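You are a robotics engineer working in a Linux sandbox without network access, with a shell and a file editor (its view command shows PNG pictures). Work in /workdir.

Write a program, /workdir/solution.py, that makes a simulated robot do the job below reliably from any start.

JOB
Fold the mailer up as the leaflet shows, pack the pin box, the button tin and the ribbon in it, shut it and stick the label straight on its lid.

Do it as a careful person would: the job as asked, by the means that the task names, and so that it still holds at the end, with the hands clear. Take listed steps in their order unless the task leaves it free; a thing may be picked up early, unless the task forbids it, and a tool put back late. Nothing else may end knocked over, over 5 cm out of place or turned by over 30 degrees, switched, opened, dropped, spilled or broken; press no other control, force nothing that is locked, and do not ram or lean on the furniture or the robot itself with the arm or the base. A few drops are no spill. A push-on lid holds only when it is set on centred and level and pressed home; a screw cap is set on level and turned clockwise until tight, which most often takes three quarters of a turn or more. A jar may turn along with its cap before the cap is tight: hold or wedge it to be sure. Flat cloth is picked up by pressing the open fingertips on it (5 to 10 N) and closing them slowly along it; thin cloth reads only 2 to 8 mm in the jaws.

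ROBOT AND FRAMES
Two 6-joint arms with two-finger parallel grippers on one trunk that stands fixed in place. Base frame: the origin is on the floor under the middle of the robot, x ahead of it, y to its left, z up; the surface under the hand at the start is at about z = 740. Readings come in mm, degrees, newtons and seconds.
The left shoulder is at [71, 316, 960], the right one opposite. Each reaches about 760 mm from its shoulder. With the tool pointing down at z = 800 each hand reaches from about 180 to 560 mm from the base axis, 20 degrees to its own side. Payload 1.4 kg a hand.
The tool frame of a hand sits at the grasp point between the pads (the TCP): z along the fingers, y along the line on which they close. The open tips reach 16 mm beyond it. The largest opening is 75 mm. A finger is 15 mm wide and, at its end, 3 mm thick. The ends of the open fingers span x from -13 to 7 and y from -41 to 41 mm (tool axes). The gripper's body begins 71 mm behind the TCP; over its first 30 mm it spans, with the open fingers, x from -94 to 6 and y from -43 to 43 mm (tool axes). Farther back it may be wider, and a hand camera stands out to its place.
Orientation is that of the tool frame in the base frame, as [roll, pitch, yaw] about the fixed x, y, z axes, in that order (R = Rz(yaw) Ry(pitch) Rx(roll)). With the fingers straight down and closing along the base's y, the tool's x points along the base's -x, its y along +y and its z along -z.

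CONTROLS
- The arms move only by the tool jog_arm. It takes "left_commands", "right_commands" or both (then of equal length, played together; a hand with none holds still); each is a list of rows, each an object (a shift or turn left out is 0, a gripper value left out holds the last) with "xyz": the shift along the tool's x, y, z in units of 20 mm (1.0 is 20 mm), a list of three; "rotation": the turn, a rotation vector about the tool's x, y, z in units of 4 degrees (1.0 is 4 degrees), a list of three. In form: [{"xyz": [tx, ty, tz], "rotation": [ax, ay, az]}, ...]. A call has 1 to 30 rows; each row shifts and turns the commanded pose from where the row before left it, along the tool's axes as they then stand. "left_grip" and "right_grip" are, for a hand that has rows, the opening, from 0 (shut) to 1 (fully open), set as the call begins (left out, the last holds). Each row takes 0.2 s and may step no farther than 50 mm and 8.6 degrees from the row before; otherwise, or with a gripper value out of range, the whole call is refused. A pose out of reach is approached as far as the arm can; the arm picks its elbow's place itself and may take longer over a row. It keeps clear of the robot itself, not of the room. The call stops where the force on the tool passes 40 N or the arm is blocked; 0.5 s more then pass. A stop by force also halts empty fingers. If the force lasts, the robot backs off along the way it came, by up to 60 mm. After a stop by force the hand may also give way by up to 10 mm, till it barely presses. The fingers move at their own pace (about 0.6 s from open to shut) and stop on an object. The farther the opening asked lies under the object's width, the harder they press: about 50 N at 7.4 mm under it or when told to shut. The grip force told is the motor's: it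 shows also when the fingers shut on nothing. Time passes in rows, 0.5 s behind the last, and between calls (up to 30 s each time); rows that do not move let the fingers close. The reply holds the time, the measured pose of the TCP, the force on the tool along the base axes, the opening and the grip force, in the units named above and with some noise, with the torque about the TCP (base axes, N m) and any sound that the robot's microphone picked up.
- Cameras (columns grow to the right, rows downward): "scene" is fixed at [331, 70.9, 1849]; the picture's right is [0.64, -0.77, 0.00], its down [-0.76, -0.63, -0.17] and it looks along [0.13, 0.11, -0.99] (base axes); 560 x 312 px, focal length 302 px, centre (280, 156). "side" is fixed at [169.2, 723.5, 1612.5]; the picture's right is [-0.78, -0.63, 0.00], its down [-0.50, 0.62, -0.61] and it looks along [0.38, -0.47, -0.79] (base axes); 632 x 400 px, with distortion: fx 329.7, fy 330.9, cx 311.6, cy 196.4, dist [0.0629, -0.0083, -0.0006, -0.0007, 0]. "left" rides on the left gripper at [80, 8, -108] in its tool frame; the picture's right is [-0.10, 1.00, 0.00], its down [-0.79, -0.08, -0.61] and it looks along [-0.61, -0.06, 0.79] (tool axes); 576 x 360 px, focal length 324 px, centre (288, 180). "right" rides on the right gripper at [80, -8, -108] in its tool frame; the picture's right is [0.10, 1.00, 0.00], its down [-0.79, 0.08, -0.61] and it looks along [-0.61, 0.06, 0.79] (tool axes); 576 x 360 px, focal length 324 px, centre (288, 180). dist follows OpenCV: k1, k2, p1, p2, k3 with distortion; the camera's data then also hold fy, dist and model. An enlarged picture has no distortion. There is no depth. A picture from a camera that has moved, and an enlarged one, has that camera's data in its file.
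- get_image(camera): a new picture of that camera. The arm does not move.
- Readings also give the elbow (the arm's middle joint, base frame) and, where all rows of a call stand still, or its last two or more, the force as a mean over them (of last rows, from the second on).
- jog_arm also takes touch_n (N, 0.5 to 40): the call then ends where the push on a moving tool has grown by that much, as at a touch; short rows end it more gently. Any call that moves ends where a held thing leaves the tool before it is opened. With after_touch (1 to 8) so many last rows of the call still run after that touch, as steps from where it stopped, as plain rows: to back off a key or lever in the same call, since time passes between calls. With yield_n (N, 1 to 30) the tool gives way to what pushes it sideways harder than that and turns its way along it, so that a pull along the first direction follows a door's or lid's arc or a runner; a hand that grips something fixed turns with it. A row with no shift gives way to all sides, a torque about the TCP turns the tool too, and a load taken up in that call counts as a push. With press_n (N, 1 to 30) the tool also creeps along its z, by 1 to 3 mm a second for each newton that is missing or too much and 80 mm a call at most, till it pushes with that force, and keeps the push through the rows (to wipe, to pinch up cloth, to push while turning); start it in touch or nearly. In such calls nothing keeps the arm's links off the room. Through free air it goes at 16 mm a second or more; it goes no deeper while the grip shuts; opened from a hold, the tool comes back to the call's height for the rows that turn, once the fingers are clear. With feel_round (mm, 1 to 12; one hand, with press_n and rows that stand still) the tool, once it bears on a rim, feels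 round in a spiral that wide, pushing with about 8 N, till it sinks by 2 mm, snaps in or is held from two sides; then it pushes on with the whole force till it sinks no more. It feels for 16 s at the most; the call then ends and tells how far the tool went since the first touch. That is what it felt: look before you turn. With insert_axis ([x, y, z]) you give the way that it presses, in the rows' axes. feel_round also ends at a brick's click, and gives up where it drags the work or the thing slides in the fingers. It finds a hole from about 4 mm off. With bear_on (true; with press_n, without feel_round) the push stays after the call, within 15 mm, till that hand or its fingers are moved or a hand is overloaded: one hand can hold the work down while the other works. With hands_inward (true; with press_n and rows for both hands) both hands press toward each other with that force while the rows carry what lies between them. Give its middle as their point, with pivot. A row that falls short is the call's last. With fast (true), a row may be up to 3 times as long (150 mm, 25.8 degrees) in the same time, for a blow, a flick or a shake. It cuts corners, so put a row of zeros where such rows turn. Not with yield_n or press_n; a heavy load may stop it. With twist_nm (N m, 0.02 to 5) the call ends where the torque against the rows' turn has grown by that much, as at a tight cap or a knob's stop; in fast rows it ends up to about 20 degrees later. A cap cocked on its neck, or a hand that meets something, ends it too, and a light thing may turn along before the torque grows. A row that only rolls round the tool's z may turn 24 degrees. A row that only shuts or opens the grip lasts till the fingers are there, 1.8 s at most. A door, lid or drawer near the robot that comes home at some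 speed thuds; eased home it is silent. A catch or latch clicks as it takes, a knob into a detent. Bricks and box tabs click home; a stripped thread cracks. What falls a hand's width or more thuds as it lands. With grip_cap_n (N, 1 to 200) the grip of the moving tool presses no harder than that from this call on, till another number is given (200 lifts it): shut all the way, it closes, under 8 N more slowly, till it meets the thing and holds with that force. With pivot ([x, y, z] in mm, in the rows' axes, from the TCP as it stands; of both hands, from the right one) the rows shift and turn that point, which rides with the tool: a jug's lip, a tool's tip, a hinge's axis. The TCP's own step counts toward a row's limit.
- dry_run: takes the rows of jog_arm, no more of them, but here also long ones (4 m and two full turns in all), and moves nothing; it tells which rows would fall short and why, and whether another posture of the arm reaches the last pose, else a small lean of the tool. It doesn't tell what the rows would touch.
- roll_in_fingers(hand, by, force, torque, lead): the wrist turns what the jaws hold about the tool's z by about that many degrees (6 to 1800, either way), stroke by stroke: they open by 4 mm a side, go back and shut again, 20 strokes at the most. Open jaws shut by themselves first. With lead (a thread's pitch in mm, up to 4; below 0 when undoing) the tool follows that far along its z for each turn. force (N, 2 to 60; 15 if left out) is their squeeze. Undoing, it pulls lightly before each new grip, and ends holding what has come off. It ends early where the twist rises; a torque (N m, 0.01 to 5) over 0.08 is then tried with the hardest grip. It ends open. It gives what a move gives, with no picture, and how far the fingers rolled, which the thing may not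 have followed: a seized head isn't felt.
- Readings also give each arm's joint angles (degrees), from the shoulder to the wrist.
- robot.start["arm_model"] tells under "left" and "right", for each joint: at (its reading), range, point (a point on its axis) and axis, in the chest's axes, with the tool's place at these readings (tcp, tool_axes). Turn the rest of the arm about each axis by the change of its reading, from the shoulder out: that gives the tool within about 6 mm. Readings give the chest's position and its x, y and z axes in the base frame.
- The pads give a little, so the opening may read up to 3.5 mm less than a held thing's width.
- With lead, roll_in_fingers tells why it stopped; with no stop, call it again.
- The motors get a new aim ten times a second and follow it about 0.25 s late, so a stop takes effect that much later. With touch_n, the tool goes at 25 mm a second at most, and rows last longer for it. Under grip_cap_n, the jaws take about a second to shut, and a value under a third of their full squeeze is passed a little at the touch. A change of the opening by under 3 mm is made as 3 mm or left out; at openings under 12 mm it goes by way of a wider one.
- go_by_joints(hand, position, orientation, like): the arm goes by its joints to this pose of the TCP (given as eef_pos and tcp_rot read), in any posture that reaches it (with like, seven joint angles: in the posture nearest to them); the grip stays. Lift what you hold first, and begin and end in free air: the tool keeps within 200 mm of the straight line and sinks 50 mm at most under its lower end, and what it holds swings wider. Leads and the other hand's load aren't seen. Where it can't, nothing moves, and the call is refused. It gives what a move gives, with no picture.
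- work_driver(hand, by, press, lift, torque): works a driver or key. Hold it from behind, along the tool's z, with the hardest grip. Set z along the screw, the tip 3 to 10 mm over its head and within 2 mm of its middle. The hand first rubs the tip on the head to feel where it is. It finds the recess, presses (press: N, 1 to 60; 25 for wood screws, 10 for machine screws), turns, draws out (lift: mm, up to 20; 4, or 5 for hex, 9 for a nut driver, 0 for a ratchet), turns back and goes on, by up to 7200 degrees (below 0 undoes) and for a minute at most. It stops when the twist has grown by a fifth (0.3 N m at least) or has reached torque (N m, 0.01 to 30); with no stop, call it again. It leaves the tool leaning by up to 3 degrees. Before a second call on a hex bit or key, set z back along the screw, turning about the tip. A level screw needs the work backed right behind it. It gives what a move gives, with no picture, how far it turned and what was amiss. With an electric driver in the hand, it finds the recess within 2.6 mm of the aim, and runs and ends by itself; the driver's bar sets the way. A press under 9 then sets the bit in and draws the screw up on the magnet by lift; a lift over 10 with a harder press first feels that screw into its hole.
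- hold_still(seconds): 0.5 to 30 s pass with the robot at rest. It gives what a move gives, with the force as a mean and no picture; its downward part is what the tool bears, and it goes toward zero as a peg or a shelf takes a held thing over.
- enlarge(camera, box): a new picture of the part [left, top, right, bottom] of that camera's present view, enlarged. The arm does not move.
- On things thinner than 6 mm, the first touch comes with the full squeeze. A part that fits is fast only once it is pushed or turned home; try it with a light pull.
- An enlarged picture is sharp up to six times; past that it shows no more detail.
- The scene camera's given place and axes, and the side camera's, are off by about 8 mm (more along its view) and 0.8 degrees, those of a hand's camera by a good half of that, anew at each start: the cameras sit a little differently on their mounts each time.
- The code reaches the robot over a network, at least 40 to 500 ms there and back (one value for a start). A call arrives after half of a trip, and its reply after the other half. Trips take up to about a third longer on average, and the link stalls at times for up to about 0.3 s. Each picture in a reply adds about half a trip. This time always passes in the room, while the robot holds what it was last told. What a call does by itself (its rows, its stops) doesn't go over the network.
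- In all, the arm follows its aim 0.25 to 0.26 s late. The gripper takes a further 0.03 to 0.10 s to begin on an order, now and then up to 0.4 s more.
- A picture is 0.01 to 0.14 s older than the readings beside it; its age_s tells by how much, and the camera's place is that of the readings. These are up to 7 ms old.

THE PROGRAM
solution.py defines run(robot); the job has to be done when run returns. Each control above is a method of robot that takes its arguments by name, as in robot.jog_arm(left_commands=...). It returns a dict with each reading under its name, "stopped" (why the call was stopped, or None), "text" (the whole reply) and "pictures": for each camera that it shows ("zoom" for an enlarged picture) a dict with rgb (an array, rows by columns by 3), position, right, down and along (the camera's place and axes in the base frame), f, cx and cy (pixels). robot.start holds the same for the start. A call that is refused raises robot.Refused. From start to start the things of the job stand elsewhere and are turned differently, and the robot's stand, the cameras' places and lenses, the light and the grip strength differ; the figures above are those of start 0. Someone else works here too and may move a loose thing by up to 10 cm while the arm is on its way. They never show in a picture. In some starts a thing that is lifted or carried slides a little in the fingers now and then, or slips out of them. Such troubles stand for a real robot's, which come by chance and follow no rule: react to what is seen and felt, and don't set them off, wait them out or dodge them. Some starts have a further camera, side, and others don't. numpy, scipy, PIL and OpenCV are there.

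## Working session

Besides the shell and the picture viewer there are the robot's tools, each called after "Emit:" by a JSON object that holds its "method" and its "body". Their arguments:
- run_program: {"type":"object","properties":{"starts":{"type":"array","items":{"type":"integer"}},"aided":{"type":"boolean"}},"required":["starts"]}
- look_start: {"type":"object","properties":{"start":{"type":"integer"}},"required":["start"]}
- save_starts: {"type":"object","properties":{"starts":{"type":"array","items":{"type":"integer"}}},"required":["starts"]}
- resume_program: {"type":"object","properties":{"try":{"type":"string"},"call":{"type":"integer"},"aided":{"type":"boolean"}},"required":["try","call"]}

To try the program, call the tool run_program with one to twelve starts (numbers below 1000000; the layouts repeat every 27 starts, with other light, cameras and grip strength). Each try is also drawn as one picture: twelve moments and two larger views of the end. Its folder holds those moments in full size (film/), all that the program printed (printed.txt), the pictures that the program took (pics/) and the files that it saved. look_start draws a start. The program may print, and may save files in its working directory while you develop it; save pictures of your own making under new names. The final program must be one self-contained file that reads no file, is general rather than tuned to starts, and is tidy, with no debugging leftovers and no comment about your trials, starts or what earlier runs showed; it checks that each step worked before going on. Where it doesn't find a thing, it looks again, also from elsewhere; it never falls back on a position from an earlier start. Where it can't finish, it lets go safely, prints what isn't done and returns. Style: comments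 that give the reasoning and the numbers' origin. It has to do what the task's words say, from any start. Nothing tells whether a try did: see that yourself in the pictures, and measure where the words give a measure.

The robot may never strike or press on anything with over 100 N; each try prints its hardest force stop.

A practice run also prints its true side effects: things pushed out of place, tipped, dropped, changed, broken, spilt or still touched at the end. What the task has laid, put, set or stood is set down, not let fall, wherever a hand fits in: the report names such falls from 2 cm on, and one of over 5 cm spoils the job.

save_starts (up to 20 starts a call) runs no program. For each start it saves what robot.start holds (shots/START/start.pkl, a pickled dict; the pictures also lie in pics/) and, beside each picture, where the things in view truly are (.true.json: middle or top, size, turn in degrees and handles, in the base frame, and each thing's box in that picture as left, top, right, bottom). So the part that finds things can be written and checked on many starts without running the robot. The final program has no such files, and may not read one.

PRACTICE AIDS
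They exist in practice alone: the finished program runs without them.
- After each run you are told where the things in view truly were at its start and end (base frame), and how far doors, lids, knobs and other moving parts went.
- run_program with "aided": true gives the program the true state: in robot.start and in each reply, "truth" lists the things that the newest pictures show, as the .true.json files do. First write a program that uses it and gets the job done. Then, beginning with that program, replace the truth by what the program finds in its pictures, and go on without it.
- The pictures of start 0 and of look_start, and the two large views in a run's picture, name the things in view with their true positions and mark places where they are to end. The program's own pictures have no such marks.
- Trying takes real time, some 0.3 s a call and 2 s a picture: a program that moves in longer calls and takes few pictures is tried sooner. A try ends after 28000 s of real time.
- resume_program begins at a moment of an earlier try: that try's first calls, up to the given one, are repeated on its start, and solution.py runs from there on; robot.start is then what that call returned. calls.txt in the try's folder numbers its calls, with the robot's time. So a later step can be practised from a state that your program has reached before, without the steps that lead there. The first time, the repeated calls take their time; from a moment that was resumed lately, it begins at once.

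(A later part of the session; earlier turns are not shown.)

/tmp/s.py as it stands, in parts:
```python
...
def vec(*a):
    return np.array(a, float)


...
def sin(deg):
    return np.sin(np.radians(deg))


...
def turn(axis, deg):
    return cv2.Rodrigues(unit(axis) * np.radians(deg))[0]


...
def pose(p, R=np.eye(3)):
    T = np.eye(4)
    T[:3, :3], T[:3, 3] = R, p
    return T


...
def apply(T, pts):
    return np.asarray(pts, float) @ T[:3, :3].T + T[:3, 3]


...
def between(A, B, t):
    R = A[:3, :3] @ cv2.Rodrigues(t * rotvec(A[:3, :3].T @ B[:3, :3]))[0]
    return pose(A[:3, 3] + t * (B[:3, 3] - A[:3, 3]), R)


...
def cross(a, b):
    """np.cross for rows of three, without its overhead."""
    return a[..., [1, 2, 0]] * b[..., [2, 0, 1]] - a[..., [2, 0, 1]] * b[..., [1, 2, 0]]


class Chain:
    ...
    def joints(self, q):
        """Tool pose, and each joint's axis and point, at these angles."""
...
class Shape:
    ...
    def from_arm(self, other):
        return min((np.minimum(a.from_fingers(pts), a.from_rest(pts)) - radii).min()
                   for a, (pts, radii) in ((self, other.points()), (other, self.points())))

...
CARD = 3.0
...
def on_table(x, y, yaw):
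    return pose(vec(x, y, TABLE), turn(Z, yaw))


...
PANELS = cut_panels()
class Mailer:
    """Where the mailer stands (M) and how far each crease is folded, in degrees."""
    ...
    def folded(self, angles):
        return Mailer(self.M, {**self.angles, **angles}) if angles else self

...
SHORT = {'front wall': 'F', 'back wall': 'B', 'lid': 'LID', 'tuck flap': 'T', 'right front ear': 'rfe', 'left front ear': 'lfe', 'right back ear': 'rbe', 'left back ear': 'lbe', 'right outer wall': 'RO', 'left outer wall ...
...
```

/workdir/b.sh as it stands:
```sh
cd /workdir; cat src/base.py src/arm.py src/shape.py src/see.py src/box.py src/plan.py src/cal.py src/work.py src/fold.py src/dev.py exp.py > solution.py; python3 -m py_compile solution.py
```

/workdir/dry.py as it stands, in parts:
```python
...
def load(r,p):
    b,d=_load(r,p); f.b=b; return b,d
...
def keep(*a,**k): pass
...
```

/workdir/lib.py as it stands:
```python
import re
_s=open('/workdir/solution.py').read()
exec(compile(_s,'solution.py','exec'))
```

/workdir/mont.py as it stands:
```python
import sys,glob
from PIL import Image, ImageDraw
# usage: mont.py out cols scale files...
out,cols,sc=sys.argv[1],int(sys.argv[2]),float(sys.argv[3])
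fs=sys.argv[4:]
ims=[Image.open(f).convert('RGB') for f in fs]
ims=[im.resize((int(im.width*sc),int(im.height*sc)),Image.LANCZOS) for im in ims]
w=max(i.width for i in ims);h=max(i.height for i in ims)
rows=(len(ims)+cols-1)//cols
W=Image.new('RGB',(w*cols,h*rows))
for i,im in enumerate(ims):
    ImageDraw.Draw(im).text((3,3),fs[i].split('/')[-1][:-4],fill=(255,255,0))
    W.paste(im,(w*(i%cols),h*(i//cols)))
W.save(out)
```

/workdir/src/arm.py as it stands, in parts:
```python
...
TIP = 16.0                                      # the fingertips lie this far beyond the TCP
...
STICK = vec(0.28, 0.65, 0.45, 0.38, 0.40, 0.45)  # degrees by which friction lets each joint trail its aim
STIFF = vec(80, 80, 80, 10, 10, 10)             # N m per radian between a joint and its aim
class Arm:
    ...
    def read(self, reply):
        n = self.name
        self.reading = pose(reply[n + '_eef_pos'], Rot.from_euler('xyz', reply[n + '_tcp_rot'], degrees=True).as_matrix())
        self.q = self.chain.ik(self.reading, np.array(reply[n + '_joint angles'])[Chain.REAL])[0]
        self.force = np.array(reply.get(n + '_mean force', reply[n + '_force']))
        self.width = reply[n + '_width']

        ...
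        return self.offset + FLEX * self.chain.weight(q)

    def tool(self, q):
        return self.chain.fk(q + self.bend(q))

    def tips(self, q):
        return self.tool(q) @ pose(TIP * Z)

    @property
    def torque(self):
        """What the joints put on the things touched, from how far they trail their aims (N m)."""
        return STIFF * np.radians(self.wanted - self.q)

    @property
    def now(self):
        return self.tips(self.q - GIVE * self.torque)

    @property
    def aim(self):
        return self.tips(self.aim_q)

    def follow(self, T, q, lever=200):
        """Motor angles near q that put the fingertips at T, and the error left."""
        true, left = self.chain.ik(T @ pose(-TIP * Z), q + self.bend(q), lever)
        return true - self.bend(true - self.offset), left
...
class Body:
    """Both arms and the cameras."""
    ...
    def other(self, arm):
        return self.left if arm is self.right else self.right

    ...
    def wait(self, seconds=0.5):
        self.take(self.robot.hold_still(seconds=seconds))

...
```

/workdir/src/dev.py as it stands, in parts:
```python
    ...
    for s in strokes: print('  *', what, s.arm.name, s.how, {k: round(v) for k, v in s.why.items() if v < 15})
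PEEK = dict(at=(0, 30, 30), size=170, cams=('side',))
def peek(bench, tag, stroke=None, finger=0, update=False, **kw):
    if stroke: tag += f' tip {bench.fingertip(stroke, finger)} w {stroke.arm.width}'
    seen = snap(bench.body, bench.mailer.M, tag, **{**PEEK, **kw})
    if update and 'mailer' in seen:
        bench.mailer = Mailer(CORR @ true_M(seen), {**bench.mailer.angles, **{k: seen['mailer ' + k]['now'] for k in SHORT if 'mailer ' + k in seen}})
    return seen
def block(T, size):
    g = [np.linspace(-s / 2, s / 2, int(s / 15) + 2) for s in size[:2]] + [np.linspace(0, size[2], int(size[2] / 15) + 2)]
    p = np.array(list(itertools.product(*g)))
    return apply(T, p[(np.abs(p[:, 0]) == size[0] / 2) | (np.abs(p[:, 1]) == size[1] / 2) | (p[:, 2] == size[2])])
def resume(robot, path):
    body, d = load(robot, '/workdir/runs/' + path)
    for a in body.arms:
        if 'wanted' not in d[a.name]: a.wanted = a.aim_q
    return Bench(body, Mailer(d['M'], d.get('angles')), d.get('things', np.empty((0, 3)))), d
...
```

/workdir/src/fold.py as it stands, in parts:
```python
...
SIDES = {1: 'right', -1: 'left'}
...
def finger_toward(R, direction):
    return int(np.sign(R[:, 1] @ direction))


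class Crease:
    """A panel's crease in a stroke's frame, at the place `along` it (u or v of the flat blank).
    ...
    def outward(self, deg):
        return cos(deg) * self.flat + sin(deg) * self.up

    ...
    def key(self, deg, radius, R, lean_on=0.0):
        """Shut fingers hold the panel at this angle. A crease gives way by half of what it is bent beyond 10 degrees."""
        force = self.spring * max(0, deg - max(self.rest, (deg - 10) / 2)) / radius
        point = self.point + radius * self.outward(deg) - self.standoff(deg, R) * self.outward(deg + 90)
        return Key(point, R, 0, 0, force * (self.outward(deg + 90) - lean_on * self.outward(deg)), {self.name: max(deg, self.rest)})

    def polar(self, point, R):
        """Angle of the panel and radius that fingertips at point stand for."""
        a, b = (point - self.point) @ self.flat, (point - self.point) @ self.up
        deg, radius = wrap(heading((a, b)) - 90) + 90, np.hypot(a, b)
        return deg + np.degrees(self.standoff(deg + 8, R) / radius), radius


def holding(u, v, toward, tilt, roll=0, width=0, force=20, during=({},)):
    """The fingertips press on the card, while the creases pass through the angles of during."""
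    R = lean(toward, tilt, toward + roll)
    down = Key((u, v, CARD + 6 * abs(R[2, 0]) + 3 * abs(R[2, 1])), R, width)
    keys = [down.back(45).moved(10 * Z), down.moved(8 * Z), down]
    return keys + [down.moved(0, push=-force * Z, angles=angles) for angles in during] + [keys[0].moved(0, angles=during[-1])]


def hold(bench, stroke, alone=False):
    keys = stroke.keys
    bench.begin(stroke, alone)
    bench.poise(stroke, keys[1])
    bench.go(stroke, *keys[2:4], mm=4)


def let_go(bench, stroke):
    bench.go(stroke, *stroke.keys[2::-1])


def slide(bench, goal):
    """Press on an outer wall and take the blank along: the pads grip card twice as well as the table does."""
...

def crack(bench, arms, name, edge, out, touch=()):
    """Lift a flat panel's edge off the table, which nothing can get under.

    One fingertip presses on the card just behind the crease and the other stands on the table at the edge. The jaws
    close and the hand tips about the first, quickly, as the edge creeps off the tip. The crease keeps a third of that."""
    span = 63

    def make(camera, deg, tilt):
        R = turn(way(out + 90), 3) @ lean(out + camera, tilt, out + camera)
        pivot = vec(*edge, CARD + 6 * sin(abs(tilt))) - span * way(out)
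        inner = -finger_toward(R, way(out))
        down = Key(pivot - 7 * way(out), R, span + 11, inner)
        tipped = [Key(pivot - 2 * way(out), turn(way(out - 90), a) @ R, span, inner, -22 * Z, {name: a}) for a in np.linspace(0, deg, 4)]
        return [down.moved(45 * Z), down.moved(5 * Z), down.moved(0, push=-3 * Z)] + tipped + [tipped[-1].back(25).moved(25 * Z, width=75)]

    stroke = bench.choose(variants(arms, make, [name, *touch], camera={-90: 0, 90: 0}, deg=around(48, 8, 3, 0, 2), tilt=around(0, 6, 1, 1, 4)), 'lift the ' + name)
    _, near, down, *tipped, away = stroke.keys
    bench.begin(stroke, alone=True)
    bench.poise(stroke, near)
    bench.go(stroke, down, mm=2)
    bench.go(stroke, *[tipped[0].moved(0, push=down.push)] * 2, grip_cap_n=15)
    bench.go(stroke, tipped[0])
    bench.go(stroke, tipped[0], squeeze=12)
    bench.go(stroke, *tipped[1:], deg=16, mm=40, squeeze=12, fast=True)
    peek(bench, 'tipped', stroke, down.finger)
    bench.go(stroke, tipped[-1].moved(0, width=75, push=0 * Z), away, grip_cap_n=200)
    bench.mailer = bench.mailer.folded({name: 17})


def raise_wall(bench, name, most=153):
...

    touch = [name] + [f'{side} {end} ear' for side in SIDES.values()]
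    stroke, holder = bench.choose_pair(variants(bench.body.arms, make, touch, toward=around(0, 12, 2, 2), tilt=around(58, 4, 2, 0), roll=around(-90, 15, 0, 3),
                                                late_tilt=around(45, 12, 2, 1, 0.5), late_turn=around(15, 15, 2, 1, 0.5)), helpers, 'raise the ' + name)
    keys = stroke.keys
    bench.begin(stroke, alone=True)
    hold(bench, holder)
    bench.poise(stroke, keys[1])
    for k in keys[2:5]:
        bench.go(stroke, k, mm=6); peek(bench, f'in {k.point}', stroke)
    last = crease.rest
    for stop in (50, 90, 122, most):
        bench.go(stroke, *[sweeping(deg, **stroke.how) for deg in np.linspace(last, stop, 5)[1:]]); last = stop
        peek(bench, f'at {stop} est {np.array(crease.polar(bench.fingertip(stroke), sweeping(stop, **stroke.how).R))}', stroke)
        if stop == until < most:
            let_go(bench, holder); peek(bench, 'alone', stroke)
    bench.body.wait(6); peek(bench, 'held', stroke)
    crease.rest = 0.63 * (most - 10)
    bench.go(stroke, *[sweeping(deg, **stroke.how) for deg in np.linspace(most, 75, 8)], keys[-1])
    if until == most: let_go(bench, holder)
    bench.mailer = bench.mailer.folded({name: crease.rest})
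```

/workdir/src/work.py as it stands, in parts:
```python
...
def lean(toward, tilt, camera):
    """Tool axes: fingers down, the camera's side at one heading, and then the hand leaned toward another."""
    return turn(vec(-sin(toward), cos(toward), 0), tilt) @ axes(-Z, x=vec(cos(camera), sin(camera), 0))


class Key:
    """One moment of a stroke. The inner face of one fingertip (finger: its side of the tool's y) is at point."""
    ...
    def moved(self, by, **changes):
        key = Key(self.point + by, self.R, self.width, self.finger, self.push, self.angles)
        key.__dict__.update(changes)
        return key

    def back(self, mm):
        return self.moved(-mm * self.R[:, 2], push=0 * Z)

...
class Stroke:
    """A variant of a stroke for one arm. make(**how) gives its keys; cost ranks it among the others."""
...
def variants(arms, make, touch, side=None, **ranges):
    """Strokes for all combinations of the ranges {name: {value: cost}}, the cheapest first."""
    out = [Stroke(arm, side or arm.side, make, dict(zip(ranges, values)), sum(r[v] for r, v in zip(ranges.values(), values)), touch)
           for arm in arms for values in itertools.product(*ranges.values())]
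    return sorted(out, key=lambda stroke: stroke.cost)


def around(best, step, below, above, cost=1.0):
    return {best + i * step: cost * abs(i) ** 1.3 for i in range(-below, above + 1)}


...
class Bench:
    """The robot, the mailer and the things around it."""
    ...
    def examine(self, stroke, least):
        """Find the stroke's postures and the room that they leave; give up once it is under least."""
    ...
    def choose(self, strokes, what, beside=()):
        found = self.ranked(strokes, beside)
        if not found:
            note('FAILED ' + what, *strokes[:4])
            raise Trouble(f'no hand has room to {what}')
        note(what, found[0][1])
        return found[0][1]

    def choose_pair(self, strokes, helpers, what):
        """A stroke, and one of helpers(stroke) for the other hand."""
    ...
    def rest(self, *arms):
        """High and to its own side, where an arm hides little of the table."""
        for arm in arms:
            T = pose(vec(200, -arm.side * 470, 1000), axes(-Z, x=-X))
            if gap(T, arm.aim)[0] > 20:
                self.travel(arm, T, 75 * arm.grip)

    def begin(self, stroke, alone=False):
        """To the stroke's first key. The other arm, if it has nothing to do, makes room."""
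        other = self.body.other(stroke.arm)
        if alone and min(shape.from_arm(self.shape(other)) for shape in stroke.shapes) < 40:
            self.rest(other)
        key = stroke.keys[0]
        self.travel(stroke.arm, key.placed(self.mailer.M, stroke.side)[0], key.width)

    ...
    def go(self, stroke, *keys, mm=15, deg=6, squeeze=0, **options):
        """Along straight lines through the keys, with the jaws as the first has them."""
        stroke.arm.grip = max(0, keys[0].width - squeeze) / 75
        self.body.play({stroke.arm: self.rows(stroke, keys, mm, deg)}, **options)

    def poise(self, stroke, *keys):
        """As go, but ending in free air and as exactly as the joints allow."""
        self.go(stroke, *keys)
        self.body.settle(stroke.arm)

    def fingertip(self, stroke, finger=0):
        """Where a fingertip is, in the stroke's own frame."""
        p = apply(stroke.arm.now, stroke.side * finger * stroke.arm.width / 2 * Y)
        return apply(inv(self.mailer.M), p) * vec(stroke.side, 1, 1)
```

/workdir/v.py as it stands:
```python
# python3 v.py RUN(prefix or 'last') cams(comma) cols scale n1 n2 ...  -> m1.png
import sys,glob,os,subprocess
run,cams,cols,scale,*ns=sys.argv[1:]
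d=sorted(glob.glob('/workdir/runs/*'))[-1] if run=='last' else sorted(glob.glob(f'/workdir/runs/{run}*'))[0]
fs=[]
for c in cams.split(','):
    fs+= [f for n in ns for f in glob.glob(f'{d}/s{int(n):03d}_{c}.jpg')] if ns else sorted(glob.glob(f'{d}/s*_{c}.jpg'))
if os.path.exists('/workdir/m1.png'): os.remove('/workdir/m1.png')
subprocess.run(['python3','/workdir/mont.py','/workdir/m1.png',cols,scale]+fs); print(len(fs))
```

View /workdir/m1.png

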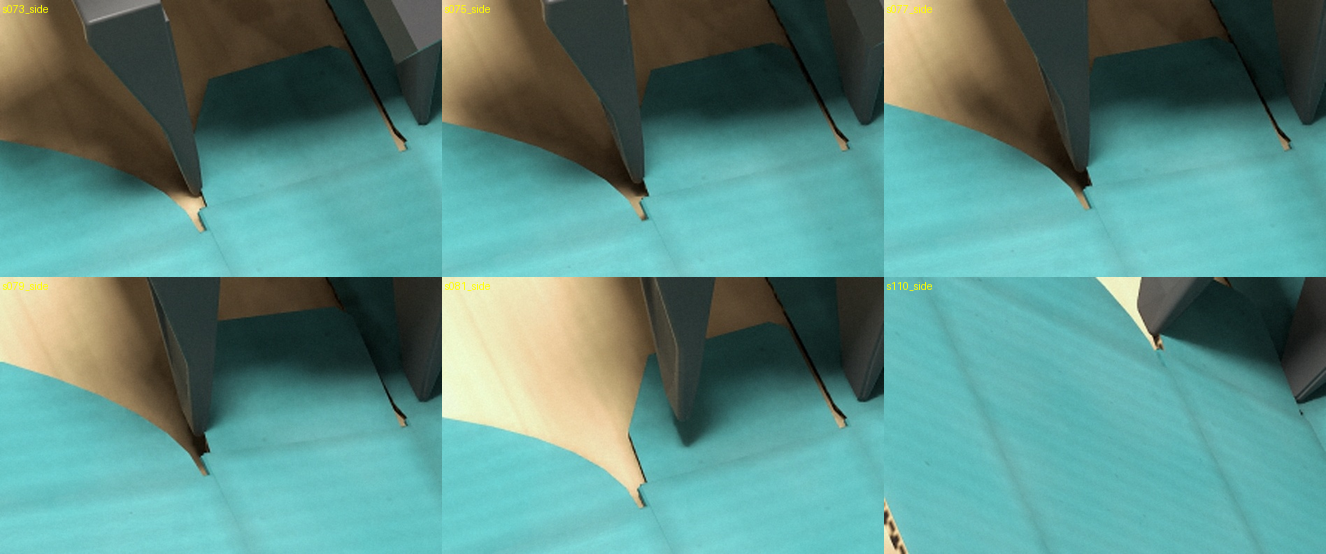

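```bash
cd /workdir && python3 - <<'E'
p='src/fold.py'; s=open(p).read()
s=s[:s.index("def crack(")]+'''def crack(bench, arm, name, edge, v):
    """Lift the edge (at u = edge) of a small flat panel off the table, where nothing can get under it.

    One fingertip presses on the card behind the crease and the other stands on the table at the edge. The jaws close,
    but not so far that the first could slide over the crease, and the hand tips about it. A third of that stays."""
    length = edge - PANELS[name].at
    span = min(length + 10, 64)

    def make(camera, deg, tilt):
        R = turn(Y, 3) @ lean(camera, tilt, camera)
        pivot, inner = vec(edge - span, v, CARD + 6 * sin(abs(tilt))), finger_toward(R, -X)
        down = Key(pivot - 7 * X, R, span + 11, inner)
        tipped = [Key(pivot - 2 * X, turn(Y, -a) @ R, span, inner, -20 * Z, {name: a}) for a in np.linspace(0, deg, 4)]
        return [down.moved(45 * Z), down.moved(5 * Z), down.moved(0, push=-3 * Z)] + tipped + [tipped[-1].back(25).moved(25 * Z, width=75)]

    stroke = bench.choose(variants([arm], make, [name], camera={-90: 0, 90: 0}, deg=around(48, 8, 3, 0, 2), tilt=around(0, 6, 2, 2, 3)), 'lift the ' + name)
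    _, near, down, *tipped, away = stroke.keys
    bench.begin(stroke, alone=True)
    bench.poise(stroke, near)
    bench.go(stroke, down, mm=2)
    bench.go(stroke, *[tipped[0].moved(0, push=down.push)] * 2, grip_cap_n=13)
    bench.go(stroke, tipped[0])
    bench.go(stroke, tipped[0], *tipped, deg=12, mm=40, squeeze=span - length + 5, fast=True)
    peek(bench, 'tipped', stroke, down.finger)
    bench.go(stroke, tipped[-1].moved(0, width=75, push=0 * Z), away, grip_cap_n=200)
    bench.mailer = bench.mailer.folded({name: 17})


def floor_holders(bench, arm, v, during):
    return variants([arm], lambda **how: holding(during=during, force=24, **how), (), v=around(v, 12, 1, 1), u=around(40, 35, 1, 1),
                    toward=around(-20, 20, 2, 1), tilt=around(30, 12, 1, 2), roll=around(-45, 45, 1, 1, 0.3))


def wall_and_ears(name):
    return [name, 'lid'] + [f'{side} {part}' for side in SIDES.values() for part in (name.replace('wall', 'ear'), 'lid wing')]


def lift_wall(bench, arm, name):
    """The lower finger of the open hand slides along under the raised ear, on under the wall, and lifts that."""
    f = PANELS[name].out[1]
    crease, radius = Crease(bench.mailer, name, arm.side, 80), 44

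    def make(toward, tilt, roll):
        R = lean(toward, tilt, toward - 90)
        under = Key(crease.point + radius * crease.flat + 1.3 * Z, R, 75, finger_toward(R, -Z))
        keys = [under.moved(62 * X + 35 * Z), under.moved(58 * X + 3 * Z), under.moved(25 * X + 2 * Z), under.moved(14 * X), under.moved(-4 * X, push=-2 * X)]
        for deg in (25, 50, 70):
            lifted = crease.key(deg, radius, R)
            keys.append(lifted.moved(0, R=turn(f * X, roll * deg / 70) @ R, width=75, finger=under.finger))
        return keys + [keys[-2].moved(-8 * crease.outward(135), push=0 * Z, angles={name: 35}), keys[-2].back(70).moved(0, angles={name: 30})]

    strokes = variants([arm], make, wall_and_ears(name), toward=around(0, 10, 2, 2), tilt=around(66, 4, 2, 0, 2), roll=around(20, 10, 2, 1, 0.5))
    stroke, holder = bench.choose_pair(strokes, lambda _: floor_holders(bench, bench.body.other(arm), 0, [{name: 0}, {name: 70}]), 'lift the ' + name)
    keys = stroke.keys
    bench.begin(stroke, alone=True)
    hold(bench, holder)
    bench.poise(stroke, keys[1])
    for k in keys[2:]:
        bench.go(stroke, k, mm=8); peek(bench, f'in {k.point}', stroke, k.finger)
    let_go(bench, holder)
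    bench.mailer = bench.mailer.folded({name: 30})


def raise_wall(bench, name, most=153):
    """Shut fingers reach under the wall from the side and sweep it far over.

    The other hand holds the floor till the wall leans so far that pressing on it keeps the mailer in place."""
    f = PANELS[name].out[1]
    crease, radius, until = Crease(bench.mailer, name, 1, 82, depth=10), 52, 122

    def sweeping(deg, toward, tilt, roll, late_tilt, late_turn):
        R = between(pose(0, lean(toward, tilt, toward + roll)), pose(0, lean(toward + f * late_turn, late_tilt, toward + roll)), np.clip((deg - 50) / 60, 0, 1))
        return crease.key(deg, radius, R[:3, :3], lean_on=np.interp(deg, [50, 100, 130, 160], [0, 0.6, 0.6, 0.3]))

    def make(**how):
        under = sweeping(crease.rest - 12, **how)
        under.point[2] = max(under.point[2], 6)
        keys = [under.moved(60 * X + 20 * Z), under.moved(40 * X + 8 * Z), under] + [sweeping(deg, **how) for deg in np.linspace(crease.rest + 10, most, 5)]
        return keys + [key.moved(0, angles={name: 90}) for key in (sweeping(75, **how), sweeping(75, **how).back(70))]

    strokes = variants(bench.body.arms, make, wall_and_ears(name), toward=around(0, 12, 2, 2), tilt=around(57, 5, 1, 0), roll=around(-90, 15, 0, 1),
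                       late_tilt=around(45, 12, 1, 1, 0.5), late_turn=around(15, 15, 1, 1, 0.5))
    during = [{name: deg} for deg in (crease.rest, until)]
    stroke, holder = bench.choose_pair(strokes, lambda stroke: floor_holders(bench, bench.body.other(stroke.arm), -f * 20, during), 'raise the ' + name)
    keys = stroke.keys
    bench.begin(stroke, alone=True)
    hold(bench, holder)
    bench.poise(stroke, keys[1])
    bench.go(stroke, keys[2], mm=8); peek(bench, f'in {keys[2].point}', stroke)
    last = crease.rest
    for stop in (60, 90, 122, most):
        bench.go(stroke, *[sweeping(deg, **stroke.how) for deg in np.linspace(last, stop, 5)[1:]]); last = stop
        peek(bench, f'at {stop} est {np.array(crease.polar(bench.fingertip(stroke), sweeping(stop, **stroke.how).R))}', stroke)
        if stop == until:
            let_go(bench, holder); peek(bench, 'alone', stroke)
            bench.mailer = bench.mailer.folded({name: until})
            bench.rest(holder.arm)
    bench.body.wait(6); peek(bench, 'held', stroke)
    crease.rest = 0.63 * (most - 10)
    bench.go(stroke, *[sweeping(deg, **stroke.how) for deg in np.linspace(most, 75, 8)], keys[-1])
    bench.mailer = bench.mailer.folded({name: crease.rest})
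'''
open(p,'w').write(s)
p='src/dev.py'; s=open(p).read()
s=s.replace("PEEK = dict(at=(0, 30, 30), size=170, cams=('side',))","PEEK = dict(at=(0, 30, 30), size=170, cams=('side', 'scene'))")
open(p,'w').write(s)
E
cat > exp.py <<'E'
def run(robot):
    bench, d = resume(robot, '008_start2/cal.pkl'); L, R = arms = bench.body.arms
    bench.things = block(on_table(576, -270, -113) @ pose(43 * Y), (120, 118, 75))
    slide(bench, on_table(360, -10, -90))
    peek(bench, 'slid', update=True)
    PEEK.update(at=(40, 50, 20), size=100)
    crack(bench, R, 'right back ear', 134.6, 80)
    peek(bench, 'cracked', update=True)
    keep(bench, 'a')
    lift_wall(bench, R, 'back wall')
    peek(bench, 'lifted', update=True)
    keep(bench, 'b')
    raise_wall(bench, 'back wall')
    peek(bench, 'raised', update=True)
    keep(bench, 'c')
E
sh b.sh; python3 dry.py 2>&1 | tail -30
```

```text
  * slide the blank left {'toward': 180, 'tilt': 0, 'u': -124} {}
  * lift the right back ear right {'camera': -90, 'deg': 32, 'tilt': 6} {'reach': 9}
  * lift the back wall right {'toward': -10, 'tilt': 66, 'roll': 20} {'things': 10, 'table': 12}
  * lift the back wall left {'v': 0, 'u': 40, 'toward': -20, 'tilt': 30, 'roll': 0} {}
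  * FAILED raise the back wall left {'toward': 0, 'tilt': 57, 'roll': -90, 'late_tilt': 45, 'late_turn': 15} {'touched': -1}
  * FAILED raise the back wall right {'toward': 0, 'tilt': 57, 'roll': -90, 'late_tilt': 45, 'late_turn': 15} {'things': -5, 'touched': -1}
  * FAILED raise the back wall left {'toward': 0, 'tilt': 57, 'roll': -90, 'late_tilt': 33, 'late_turn': 15} {'touched': -3}
  * FAILED raise the back wall left {'toward': 0, 'tilt': 57, 'roll': -90, 'late_tilt': 45, 'late_turn': 0} {'touched': 0}
Traceback (most recent call last):
  File "/workdir/dry.py", line 34, in <module>
    if 1: run(f)
          ~~~^^^
  File "solution.py", line 1275, in run
  File "solution.py", line 1165, in raise_wall
  File "solution.py", line 933, in choose_pair
Trouble: the hands have no room to raise the back wall
```

```bash
cd /workdir && cat > ex.py <<'E'
from lib import *
class NoRobot:
    start=pickle.load(open('/workdir/shots/2/start.pkl','rb'))
def mk(x=360,y=0,yaw=-90,**ang):
    inv_={v:k for k,v in SHORT.items()}
    return Bench(Body(NoRobot),Mailer(on_table(x,y,yaw),{inv_[k]:v for k,v in ang.items()}),np.empty((0,3)))
def explore(bench,arm,make,touch=(),beside=(),n=250,side=None,top=3,**ranges):
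    rng=np.random.default_rng(1); lo,hi=np.array(list(ranges.values()),float).T; res=[]
    def ev(x,least):
        s=Stroke(arm,side or arm.side,make,dict(zip(ranges,x)),0,touch); v=bench.examine(s,least)
        if v>=least and beside:
            s.why['arm']=min(a.from_arm(b)-8 for a in s.shapes for b in beside); v=min(v,s.why['arm'])
        return (v if v>=least else v-100),x,s
    res=sorted([ev(rng.uniform(lo,hi),-25) for _ in range(n)],key=lambda r:-r[0])[:top]; out=[]
    for r in res:
        for k in range(n//3):
            c=ev(np.clip(r[1]+rng.normal(size=len(lo))*(hi-lo)*.07,lo,hi),r[0])
            if c[0]>r[0]: r=c
        print(round(r[0]),{k:round(v) for k,v in r[2].how.items()},{k:round(v) for k,v in r[2].why.items() if v<r[0]+6}); out.append(r)
    return max(out,key=lambda r:r[0])[2]
E
cat > t.py <<'E'
from ex import *
b=mk(B=30); L,R=b.body.arms
for until in (110,122):
  explore(b,L,lambda **h:holding(during=[{'back wall':until}],force=20,**h),u=(0,85),v=(-40,0),toward=(-90,30),tilt=(0,58),roll=(-120,120))
b=mk(B=90,F=30); L,R=b.body.arms
explore(b,L,lambda **h:holding(during=[{'front wall':122}],force=20,**h),u=(0,85),v=(0,40),toward=(-90,30),tilt=(0,58),roll=(-120,120))
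E
time python3 t.py
```

```text
17 {'u': 16, 'v': -39, 'toward': -58, 'tilt': 27, 'roll': 55} {'aim': 19, 'card': 17, 'table': 19}
12 {'u': 31, 'v': -21, 'toward': -50, 'tilt': 38, 'roll': 46} {'aim': 12, 'card': 17}
19 {'u': 22, 'v': -15, 'toward': -87, 'tilt': 30, 'roll': 97} {'aim': 21, 'card': 24, 'table': 19}
-1 {'u': 84, 'v': -31, 'toward': -42, 'tilt': 38, 'roll': 45} {'aim': 1, 'card': -1}
-7 {'u': 20, 'v': 0, 'toward': 25, 'tilt': 32, 'roll': -66} {'card': -7}
-2 {'u': 41, 'v': -32, 'toward': -30, 'tilt': 49, 'roll': 33} {'aim': -2, 'card': -2}
7 {'u': 36, 'v': 26, 'toward': -76, 'tilt': 21, 'roll': 75} {'card': 7}
8 {'u': 85, 'v': 19, 'toward': -19, 'tilt': 51, 'roll': 22} {'card': 8}
3 {'u': 41, 'v': 17, 'toward': -29, 'tilt': 31, 'roll': 33} {'card': 3}
real	0m9.459s
user	0m9.098s
sys	0m0.548s
```

```bash
cd /workdir && cat > t.py <<'E'
from ex import *
b=mk(B=30); L,R=b.body.arms
for u in (130,150,170):
  explore(b,L,lambda **h:holding(u=u,v=0,width=75,during=[{'back wall':a} for a in (80,95,110,125,140,153)],force=24,**h),top=2,n=100,toward=(-130,60),tilt=(-20,38))
E
time python3 t.py
```

```text
-11 {'toward': -32, 'tilt': 37} {'card': -11}
-11 {'toward': -1, 'tilt': 27} {'card': -11}
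-2 {'toward': -3, 'tilt': 38} {'card': -2}
-3 {'toward': -1, 'tilt': 38} {'card': -3}
7 {'toward': -7, 'tilt': 37} {'card': 7}
9 {'toward': -8, 'tilt': 38} {'card': 9}
real	0m5.889s
user	0m5.761s
sys	0m0.316s
```

```bash
cd /workdir && python3 - <<'E'
p='src/fold.py'; s=open(p).read()
s=s.replace("""        for deg in (25, 50, 70):
            lifted = crease.key(deg, radius, R)
            keys.append(lifted.moved(0, R=turn(f * X, roll * deg / 70) @ R, width=75, finger=under.finger))
        return keys + [keys[-2].moved(-8 * crease.outward(135), push=0 * Z, angles={name: 35}), keys[-2].back(70).moved(0, angles={name: 30})]
""","""        for deg in (30, 60, 90):
            lifted = crease.key(deg, radius, R)
            keys.append(lifted.moved(0, R=turn(f * X, roll * deg / 90) @ R, width=75, finger=under.finger))
        return keys + [keys[-3].moved(5 * Z + by * vec(60, 0, 20), push=0 * Z, angles={name: 40}) for by in (0, 1)]
""").replace("roll=around(20, 10, 2, 1, 0.5))","roll=around(30, 10, 0 if f > 0 else 3, 1, 0.5))").replace("[{name: 0}, {name: 70}]","[{name: 0}, {name: 90}]").replace("bench.mailer.folded({name: 30})","bench.mailer.folded({name: 40})")
s=s.replace("""    during = [{name: deg} for deg in (crease.rest, until)]
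    stroke, holder = bench.choose_pair(strokes, lambda stroke: floor_holders(bench, bench.body.other(stroke.arm), -f * 20, during), 'raise the ' + name)
""","""    during = [{name: deg} for deg in np.linspace(crease.rest, most, 5)]
    stroke, holder = bench.choose_pair(strokes, lambda stroke: variants([bench.body.other(stroke.arm)], lambda **how: holding(v=0, width=75, force=24, during=during, **how), (),
                                                                        u=around(172, 12, 0, 2), toward=around(0, 15, 2, 1), tilt=around(36, 12, 3, 0)), 'raise the ' + name)
""").replace("""        if stop == until:
            let_go(bench, holder); peek(bench, 'alone', stroke)
            bench.mailer = bench.mailer.folded({name: until})
            bench.rest(holder.arm)
""","").replace("""keys[-1])
    bench.mailer = bench.mailer.folded({name: crease.rest})""","""keys[-1])
    let_go(bench, holder)
    bench.mailer = bench.mailer.folded({name: crease.rest})""")
open(p,'w').write(s)
E
sh b.sh; python3 dry.py 2>&1 | tail -30
```

```text
  * slide the blank left {'toward': 180, 'tilt': 0, 'u': -124} {}
  * lift the right back ear right {'camera': -90, 'deg': 32, 'tilt': 6} {'reach': 9}
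  * lift the back wall right {'toward': -10, 'tilt': 66, 'roll': 30} {'card': 12, 'things': 10, 'touched': 11, 'table': 12}
  * lift the back wall left {'v': -12, 'u': 40, 'toward': -20, 'tilt': 42, 'roll': 0} {'card': 11}
  * raise the back wall left {'toward': 0, 'tilt': 57, 'roll': -90, 'late_tilt': 57, 'late_turn': 15} {'touched': 0}
  * raise the back wall right {'u': 184, 'toward': 0, 'tilt': 36} {'card': 12}
dry ok 5.4 s
```

Emit:
{"method": "resume_program", "body": {"try": "008_start2", "call": 61, "aided": true}}

```text
start 2: the program ran to its end; ended at 288 s after 112 calls; force stops 0; side effects: none; picture: runs/038_start2/film.png
truly, at the start (base frame, mm): mailer middle [342.0, -5.0, 741.0], turned -86.0 degrees; pin box middle [394.0, 351.0, 756.0], turned 142.0 degrees; mailer inside top [346.0, -5.0, 743.0], turned -86.0 degrees; button tin middle [448.0, 407.0, 756.0], turned 124.0 degrees; ribbon middle [339.0, 294.0, 756.0], turned 156.0 degrees; label middle [576.0, -270.0, 815.0], turned -113.0 degrees; mailer front wall middle [263.0, -11.0, 741.0], turned to 0.0 degrees (shut 90.0, open 0.0); mailer right front ear middle [273.0, -122.0, 741.0], turned to -0.0 degrees (shut 90.0, open 0.0); mailer right outer wall middle [351.0, -129.0, 741.0], turned to -0.0 degrees (shut 90.0, open 0.0); mailer left front ear middle [256.0, 100.0, 741.0], turned to -0.0 degrees (shut 90.0, open 0.0); mailer back wall middle [422.0, 1.0, 741.0], turned to -0.0 degrees (shut 90.0, open 0.0); mailer right wall top middle [354.0, -162.0, 741.0], turned to -0.0 degrees (shut 90.0, open 0.0); mailer left outer wall middle [333.0, 119.0, 741.0], turned to -0.0 degrees (shut 90.0, open 0.0); mailer right back ear middle [428.0, -110.0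, 741.0], turned to 0.0 degrees (shut 90.0, open 0.0); mailer right inner wall middle [356.0, -195.0, 741.0], turned to -0.0 degrees (shut 90.0, open 0.0); mailer left wall top middle [330.0, 153.0, 741.0], turned to -0.0 degrees (shut 90.0, open 0.0)
truly, at the end (base frame, mm): mailer middle [345.0, -7.0, 750.0], turned -95.0 degrees; pin box middle [394.0, 351.0, 756.0], turned 142.0 degrees; mailer inside top [349.0, -7.0, 751.0], turned -95.0 degrees; button tin middle [448.0, 407.0, 756.0], turned 124.0 degrees; ribbon middle [339.0, 294.0, 756.0], turned 156.0 degrees; label middle [576.0, -270.0, 815.0], turned -113.0 degrees; mailer right inner wall middle [329.0, -197.0, 750.0], turned to 0.2 degrees (shut 90.0, open 0.0); mailer right wall top middle [332.0, -164.0, 750.0], turned to -0.2 degrees (shut 90.0, open 0.0); mailer left back ear middle [431.0, 98.0, 742.0], turned to 0.0 degrees (shut 90.0, open 0.0); mailer right outer wall middle [335.0, -130.0, 750.0], turned to -0.0 degrees (shut 90.0, open 0.0); mailer left wall top middle [358.0, 151.0, 750.0], turned to 0.1 degrees (shut 90.0, open 0.0); mailer left outer wall middle [355.0, 117.0, 750.0], turned to 0.1 degrees (shut 90.0, open 0.0); mailer left inner wall middle [360.0, 183.0, 750.0], turned to -0.0 degrees (shut 90.0, open 0.0); mailer left lid wing middle [509.0, 84.0, 742.0], turned to 0.0 degrees (shut 90.0, open 0.0); mailer right front ear middle [259.0, -111.0, 764.0], turned to 0.0 degrees (shut 90.0, open 0.0); mailer right back ear middle [413.0, -123.0, 747.0], turned to 15.0 degrees (shut 90.0, open 0.0)
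truly, parts that move: mailer front wall turns from 90 (shut) to 0 (open) degrees: 0 at the start, 0 to 0 on the way, 0 at the end; mailer right front ear turns from 90 (shut) to 0 (open) degrees: -0 at the start, -0 to -0 on the way, 0 at the end; mailer right outer wall turns from 90 (shut) to 0 (open) degrees: -0 at the start, -0.1 to 0.1 on the way, -0 at the end; mailer left front ear turns from 90 (shut) to 0 (open) degrees: -0 at the start, -0 to 0.1 on the way, 0.1 at the end; mailer back wall turns from 90 (shut) to 0 (open) degrees: -0 at the start, -0 to 32.6 on the way, 10.1 at the end; mailer right wall top turns from 90 (shut) to 0 (open) degrees: -0 at the start, -0.2 to -0 on the way, -0.2 at the end; mailer left outer wall turns from 90 (shut) to 0 (open) degrees: -0 at the start, -0 to 0.1 on the way, 0.1 at the end; mailer right back ear turns from 90 (shut) to 0 (open) degrees: 0 at the start, 0 to 33.2 on the way, 15 at the end
  * slide the blank left {'toward': 180, 'tilt': 0, 'u': -124} {}
[71] slid:  | M -0.7 -5.4 0.7 
  * lift the right back ear right {'camera': -90, 'deg': 32, 'tilt': 6} {'reach': 12}
[86] tipped tip [87.2 78.1  4.9] w 41.6: rbe=33 | M -2.7 -0.8 0.4 
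[89] cracked: rbe=14 | M -3.4 -0.9 0.2 
SAVED a call 91
  * lift the back wall right {'toward': -10, 'tilt': 66, 'roll': 30} {'table': 12, 'card': 12, 'things': 13, 'touched': 10}
  * lift the back wall left {'v': -12, 'u': 40, 'toward': -20, 'tilt': 42, 'roll': 0} {'card': 11}
[109] in [105.   93.    4.8] tip [106.4  90.1   3.1] w 74.6: rbe=21 | M 0.6 0.3 0.1 
[112] in [94.  93.   2.8] tip [99.4 92.1  1.1] w 74.6: rbe=24 | M 0.6 0.3 0.1 
[115] in [76.  93.   2.8] tip [89.  96.1  1.1] w 74.6: B=5 rbe=26 | M 0.0 1.0 0.6 
[118] in [80.  90.5 17.7] tip [91.6 94.5  6.4] w 74.9: B=10 rbe=27 | M 0.3 0.9 0.4 
[121] in [80.  77.8 35.7] tip [99.1 79.4 13.7] w 74.9: B=20 rbe=29 | M 3.0 -5.7 -3.5 
[124] in [80.  56.6 45.5] tip [105.2  63.3  21.8] w 74.9: B=33 rbe=29 | M 4.1 -11.9 -7.1 
[127] in [80.  90.5 22.7] tip [88.7 74.1  2.2] w 74.9: B=17 rbe=23 rw=-1 | M 3.1 -9.3 -5.5 
[130] in [140.   90.5  42.7] tip [141.3  88.8  40.2] w 74.6: B=10 rbe=15 rw=-1 | M 3.1 -9.0 -5.3 
[133] lifted: rbe=15 | M 3.9 -7.3 -5.5 tilt 10 
SAVED b call 135
  * raise the back wall left {'toward': 0, 'tilt': 57, 'roll': -90, 'late_tilt': 57, 'late_turn': 15} {'touched': 0}
  * raise the back wall right {'u': 184, 'toward': 0, 'tilt': 36} {'card': 12}
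[152] in [ 82.  100.7  14.9] tip [ 82.3 100.7  14.7] w 0.0: B=10 rbe=15 | M 0.0 -0.9 0.1 
[155] at 60 est [68.9 46.8] tip [78.9 75.2 40.2] w 0.0: B=10 rbe=15 | M 0.1 -0.9 0.1 
[158] at 90 est [116.2  45.6] tip [81.4 36.1 45.2] w 0.0: B=10 rbe=15 | M 0.0 -0.9 0.1 
[161] at 122 est [162.5  44.2] tip [92.4  8.3 18.7] w 0.0: rbe=15 | M -0.0 -0.9 0.1 
[164] at 153 est [183.2  47.6] tip [91.4  1.5  4.5] w 0.0: rbe=15 | M -0.0 -0.9 0.1 
[167] held tip [91.5  1.4  4.6] w 0.0: rbe=15 | M -0.0 -0.9 0.1 
[171] raised: rbe=15 | M -0.1 -0.1 0.0 tilt 10 
SAVED c call 173
```

```bash
cd /workdir && python3 - <<'E'
p='src/arm.py'; s=open(p).read()
s=s.replace('''    @property
    def now(self):''','''    @property
    def felt(self):
        """The force that the fingertip puts on what it touches. The joints with the least friction count most."""
        T, ax, pt = self.chain.joints(self.q)
        doubt = STIFF * np.radians(STICK)
        return np.linalg.lstsq(cross(ax, apply(T, TIP * Z + self.contact) - pt) / 1000 / doubt[:, None], self.torque / doubt, rcond=None)[0]

    @property
    def now(self):''')
open(p,'w').write(s)
p='src/dev.py'; s=open(p).read()
s=s.replace("w {stroke.arm.width}'","w {stroke.arm.width} f {bench.mailer.M[:3, :3].T @ stroke.arm.felt * vec(stroke.side, 1, 1)}'")
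open(p,'w').write(s)
p='src/fold.py'; s=open(p).read()
s=s.replace("""    for k in keys[2:]:
        bench.go(stroke, k, mm=8); peek(bench, f'in {k.point}', stroke, k.finger)
""","""    for k in keys[2:5]:
        bench.go(stroke, k, mm=8); peek(bench, f'in {k.point}', stroke, k.finger)
    for fx in (4, 6, 8):
        bench.go(stroke, k.moved(0, push=-fx * X)); peek(bench, f'in {fx}', stroke, k.finger)
        if bench.fingertip(stroke, k.finger)[0] < 83: break
    force = 1
    for deg in range(15, 91, 10):
        for rep in range(2):
            n = crease.outward(deg + 90)
            key = crease.key(deg, radius, k.R).moved(0, R=turn(f * X, stroke.how['roll'] * deg / 90) @ k.R, width=75, finger=k.finger, push=force * n)
            bench.go(stroke, key)
            force = min(14, bench.mailer.M[:3, :3].T @ arm.felt @ n)
        peek(bench, f'{deg} {key.point} N {force:.1f}', stroke, k.finger)
    bench.go(stroke, *keys[-2:])
""")
open(p,'w').write(s)
E
cat > exp.py <<'E'
def run(robot):
    bench, d = resume(robot, '038_start2/a.pkl'); L, R = arms = bench.body.arms
    PEEK.update(at=(80, 70, 20), size=70, cams=('side',))
    lift_wall(bench, R, 'back wall')
    peek(bench, 'lifted', update=True)
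    keep(bench, 'b')
E
sh b.sh; python3 dry.py 2>&1 | tail -3
```

```text
  * lift the back wall right {'toward': -10, 'tilt': 66, 'roll': 30} {'card': 12, 'table': 12, 'touched': 10, 'things': 13}
  * lift the back wall left {'v': -12, 'u': 40, 'toward': -20, 'tilt': 42, 'roll': 0} {'card': 11}
dry ok 1.7 s
```

Emit:
{"method": "resume_program", "body": {"try": "038_start2", "call": 91, "aided": true}}

```text
start 2: the program ran to its end; ended at 241 s after 56 calls; force stops 0; side effects: none; picture: runs/039_start2/film.png
truly, at the start (base frame, mm): mailer middle [342.0, -5.0, 741.0], turned -86.0 degrees; pin box middle [394.0, 351.0, 756.0], turned 142.0 degrees; mailer inside top [346.0, -5.0, 743.0], turned -86.0 degrees; button tin middle [448.0, 407.0, 756.0], turned 124.0 degrees; ribbon middle [339.0, 294.0, 756.0], turned 156.0 degrees; label middle [576.0, -270.0, 815.0], turned -113.0 degrees; mailer front wall middle [263.0, -11.0, 741.0], turned to 0.0 degrees (shut 90.0, open 0.0); mailer right front ear middle [273.0, -122.0, 741.0], turned to -0.0 degrees (shut 90.0, open 0.0); mailer right outer wall middle [351.0, -129.0, 741.0], turned to -0.0 degrees (shut 90.0, open 0.0); mailer left front ear middle [256.0, 100.0, 741.0], turned to -0.0 degrees (shut 90.0, open 0.0); mailer back wall middle [422.0, 1.0, 741.0], turned to -0.0 degrees (shut 90.0, open 0.0); mailer right wall top middle [354.0, -162.0, 741.0], turned to -0.0 degrees (shut 90.0, open 0.0); mailer left outer wall middle [333.0, 119.0, 741.0], turned to -0.0 degrees (shut 90.0, open 0.0); mailer right back ear middle [428.0, -110.0, 741.0], turned to 0.0 degrees (shut 90.0, open 0.0); mailer right inner wall middle [356.0, -195.0, 741.0], turned to -0.0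 degrees (shut 90.0, open 0.0); mailer left wall top middle [330.0, 153.0, 741.0], turned to -0.0 degrees (shut 90.0, open 0.0)
truly, at the end (base frame, mm): mailer middle [350.0, -5.0, 741.0], turned -91.0 degrees; pin box middle [394.0, 351.0, 756.0], turned 142.0 degrees; mailer inside top [354.0, -5.0, 743.0], turned -91.0 degrees; button tin middle [448.0, 407.0, 756.0], turned 124.0 degrees; ribbon middle [339.0, 294.0, 756.0], turned 156.0 degrees; label middle [576.0, -270.0, 815.0], turned -113.0 degrees; mailer right lid wing middle [487.0, -110.0, 802.0], turned to 0.1 degrees (shut 90.0, open 0.0); mailer right back ear middle [418.0, -116.0, 763.0], turned to 15.9 degrees (shut 90.0, open 0.0); mailer left outer wall middle [351.0, 119.0, 742.0], turned to 0.1 degrees (shut 90.0, open 0.0); mailer left front ear middle [273.0, 108.0, 742.0], turned to 0.1 degrees (shut 90.0, open 0.0); mailer left wall top middle [352.0, 153.0, 742.0], turned to 0.1 degrees (shut 90.0, open 0.0); mailer front wall middle [271.0, -4.0, 742.0], turned to 0.0 degrees (shut 90.0, open 0.0); mailer left back ear middle [424.0, 106.0, 758.0], turned to 0.0 degrees (shut 90.0, open 0.0); mailer right outer wall middle [348.0, -129.0, 742.0], turned to 0.0 degrees (shut 90.0, open 0.0); mailer right wall top middle [348.0, -162.0, 742.0], turned to -0.0 degrees (shut 90.0, open 0.0); mailer left inner wall middle [352.0, 186.0, 742.0], turned to -0.0 degrees (shut 90.0, open 0.0)
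truly, parts that move: mailer front wall turns from 90 (shut) to 0 (open) degrees: 0 at the start, 0 to 0 on the way, 0 at the end; mailer right front ear turns from 90 (shut) to 0 (open) degrees: -0 at the start, -0 to -0 on the way, 0 at the end; mailer right outer wall turns from 90 (shut) to 0 (open) degrees: -0 at the start, -0 to 0.1 on the way, 0 at the end; mailer left front ear turns from 90 (shut) to 0 (open) degrees: -0 at the start, -0 to 0.1 on the way, 0.1 at the end; mailer back wall turns from 90 (shut) to 0 (open) degrees: -0 at the start, -0 to 74.9 on the way, 34.2 at the end; mailer right wall top turns from 90 (shut) to 0 (open) degrees: -0 at the start, -0 to -0 on the way, -0 at the end; mailer left outer wall turns from 90 (shut) to 0 (open) degrees: -0 at the start, -0 to 0.1 on the way, 0.1 at the end; mailer right back ear turns from 90 (shut) to 0 (open) degrees: 0 at the start, 0 to 33.2 on the way, 15.9 at the end
  * lift the back wall right {'toward': -10, 'tilt': 66, 'roll': 30} {'things': 13, 'table': 12, 'card': 12, 'touched': 10}
  * lift the back wall left {'v': -12, 'u': 40, 'toward': -20, 'tilt': 42, 'roll': 0} {'card': 11}
[109] in [105.   93.    4.8] tip [105.8  92.7   3.6] w 74.6 f [ 0.1 -0.8 -0.3]: rbe=22 | M 0.6 0.3 0.1 
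[111] in [94.  93.   2.8] tip [98.8 92.4  1.4] w 74.6 f [-2.3  0.5 -0.6]: rbe=24 | M 0.5 0.3 0.1 
[113] in [76.  93.   2.8] tip [88.1 96.7  1.3] w 74.6 f [-7.3  0.3 -2. ]: B=6 rbe=26 | M 0.1 1.2 0.7 
[115] in 4 tip [87.4 96.6  0.9] w 74.6 f [-8.9  0.4 -1.7]: B=6 rbe=26 | M -0.1 1.3 0.8 
[117] in 6 tip [83.2 97.7  1.5] w 74.9 f [-8.3 -0.6 -0.8]: B=8 rbe=27 | M -0.6 2.1 1.2 
[119] in 8 tip [82.2 97.4  1.2] w 74.9 f [-9.6 -0.8 -0.4]: B=9 rbe=27 | M -0.8 2.1 1.4 
[122] 15 [80.  93.   7.5] N 1.1 tip [82.8 99.   2.3] w 74.6 f [ 0.2 -2.   0.6]: B=9 rbe=25 | M -0.8 2.1 1.4 
[125] 25 [80.  91.6 14.3] N 6.4 tip [85.4 95.5  3.3] w 74.9 f [ 0.5 -3.   5.7]: B=9 rbe=27 | M -0.8 2.1 1.4 
[128] 35 [80.  89.1 21. ] N 9.9 tip [88.1 89.9 10. ] w 74.9 f [-1.6 -5.3  8.4]: B=20 rbe=29 | M 0.2 0.2 0.3 
[131] 45 [80.  85.4 27.3] N 10.3 tip [89.6 83.3 18.4] w 74.9 f [-3.6 -6.   8.6]: B=36 rbe=30 | M 0.5 -0.9 -0.4 
[134] 55 [80.  80.6 33.1] N 8.5 tip [89.9 76.7 24.7] w 74.9 f [-4.4 -6.6  5.3]: B=48 rbe=28 | M 0.9 -2.0 -0.9 
[137] 65 [80.  74.7 38.1] N 5.4 tip [89.9 71.2 29.6] w 74.9 f [-5.  -5.2  1.5]: B=59 rbe=27 | M 0.8 -1.9 -1.0 
[140] 75 [80.  67.8 42. ] N 5.0 tip [90.3 68.8 31.4] w 74.9 f [-3.8 -5.1  0.4]: B=62 rbe=28 | M 0.9 -2.8 -1.4 
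[143] 85 [80.  60.2 44.7] N 6.2 tip [90.4 61.2 34.9] w 74.9 f [-3.3 -6.2  0.4]: B=75 rbe=27 | M 1.1 -3.0 -1.6 
[146] lifted: rbe=16 | M 1.6 -2.0 -1.5 
SAVED b call 147
```

```bash
cd /workdir && python3 v.py last side 3 0.7 113 125 128 131 137 143
```

```text
6
```

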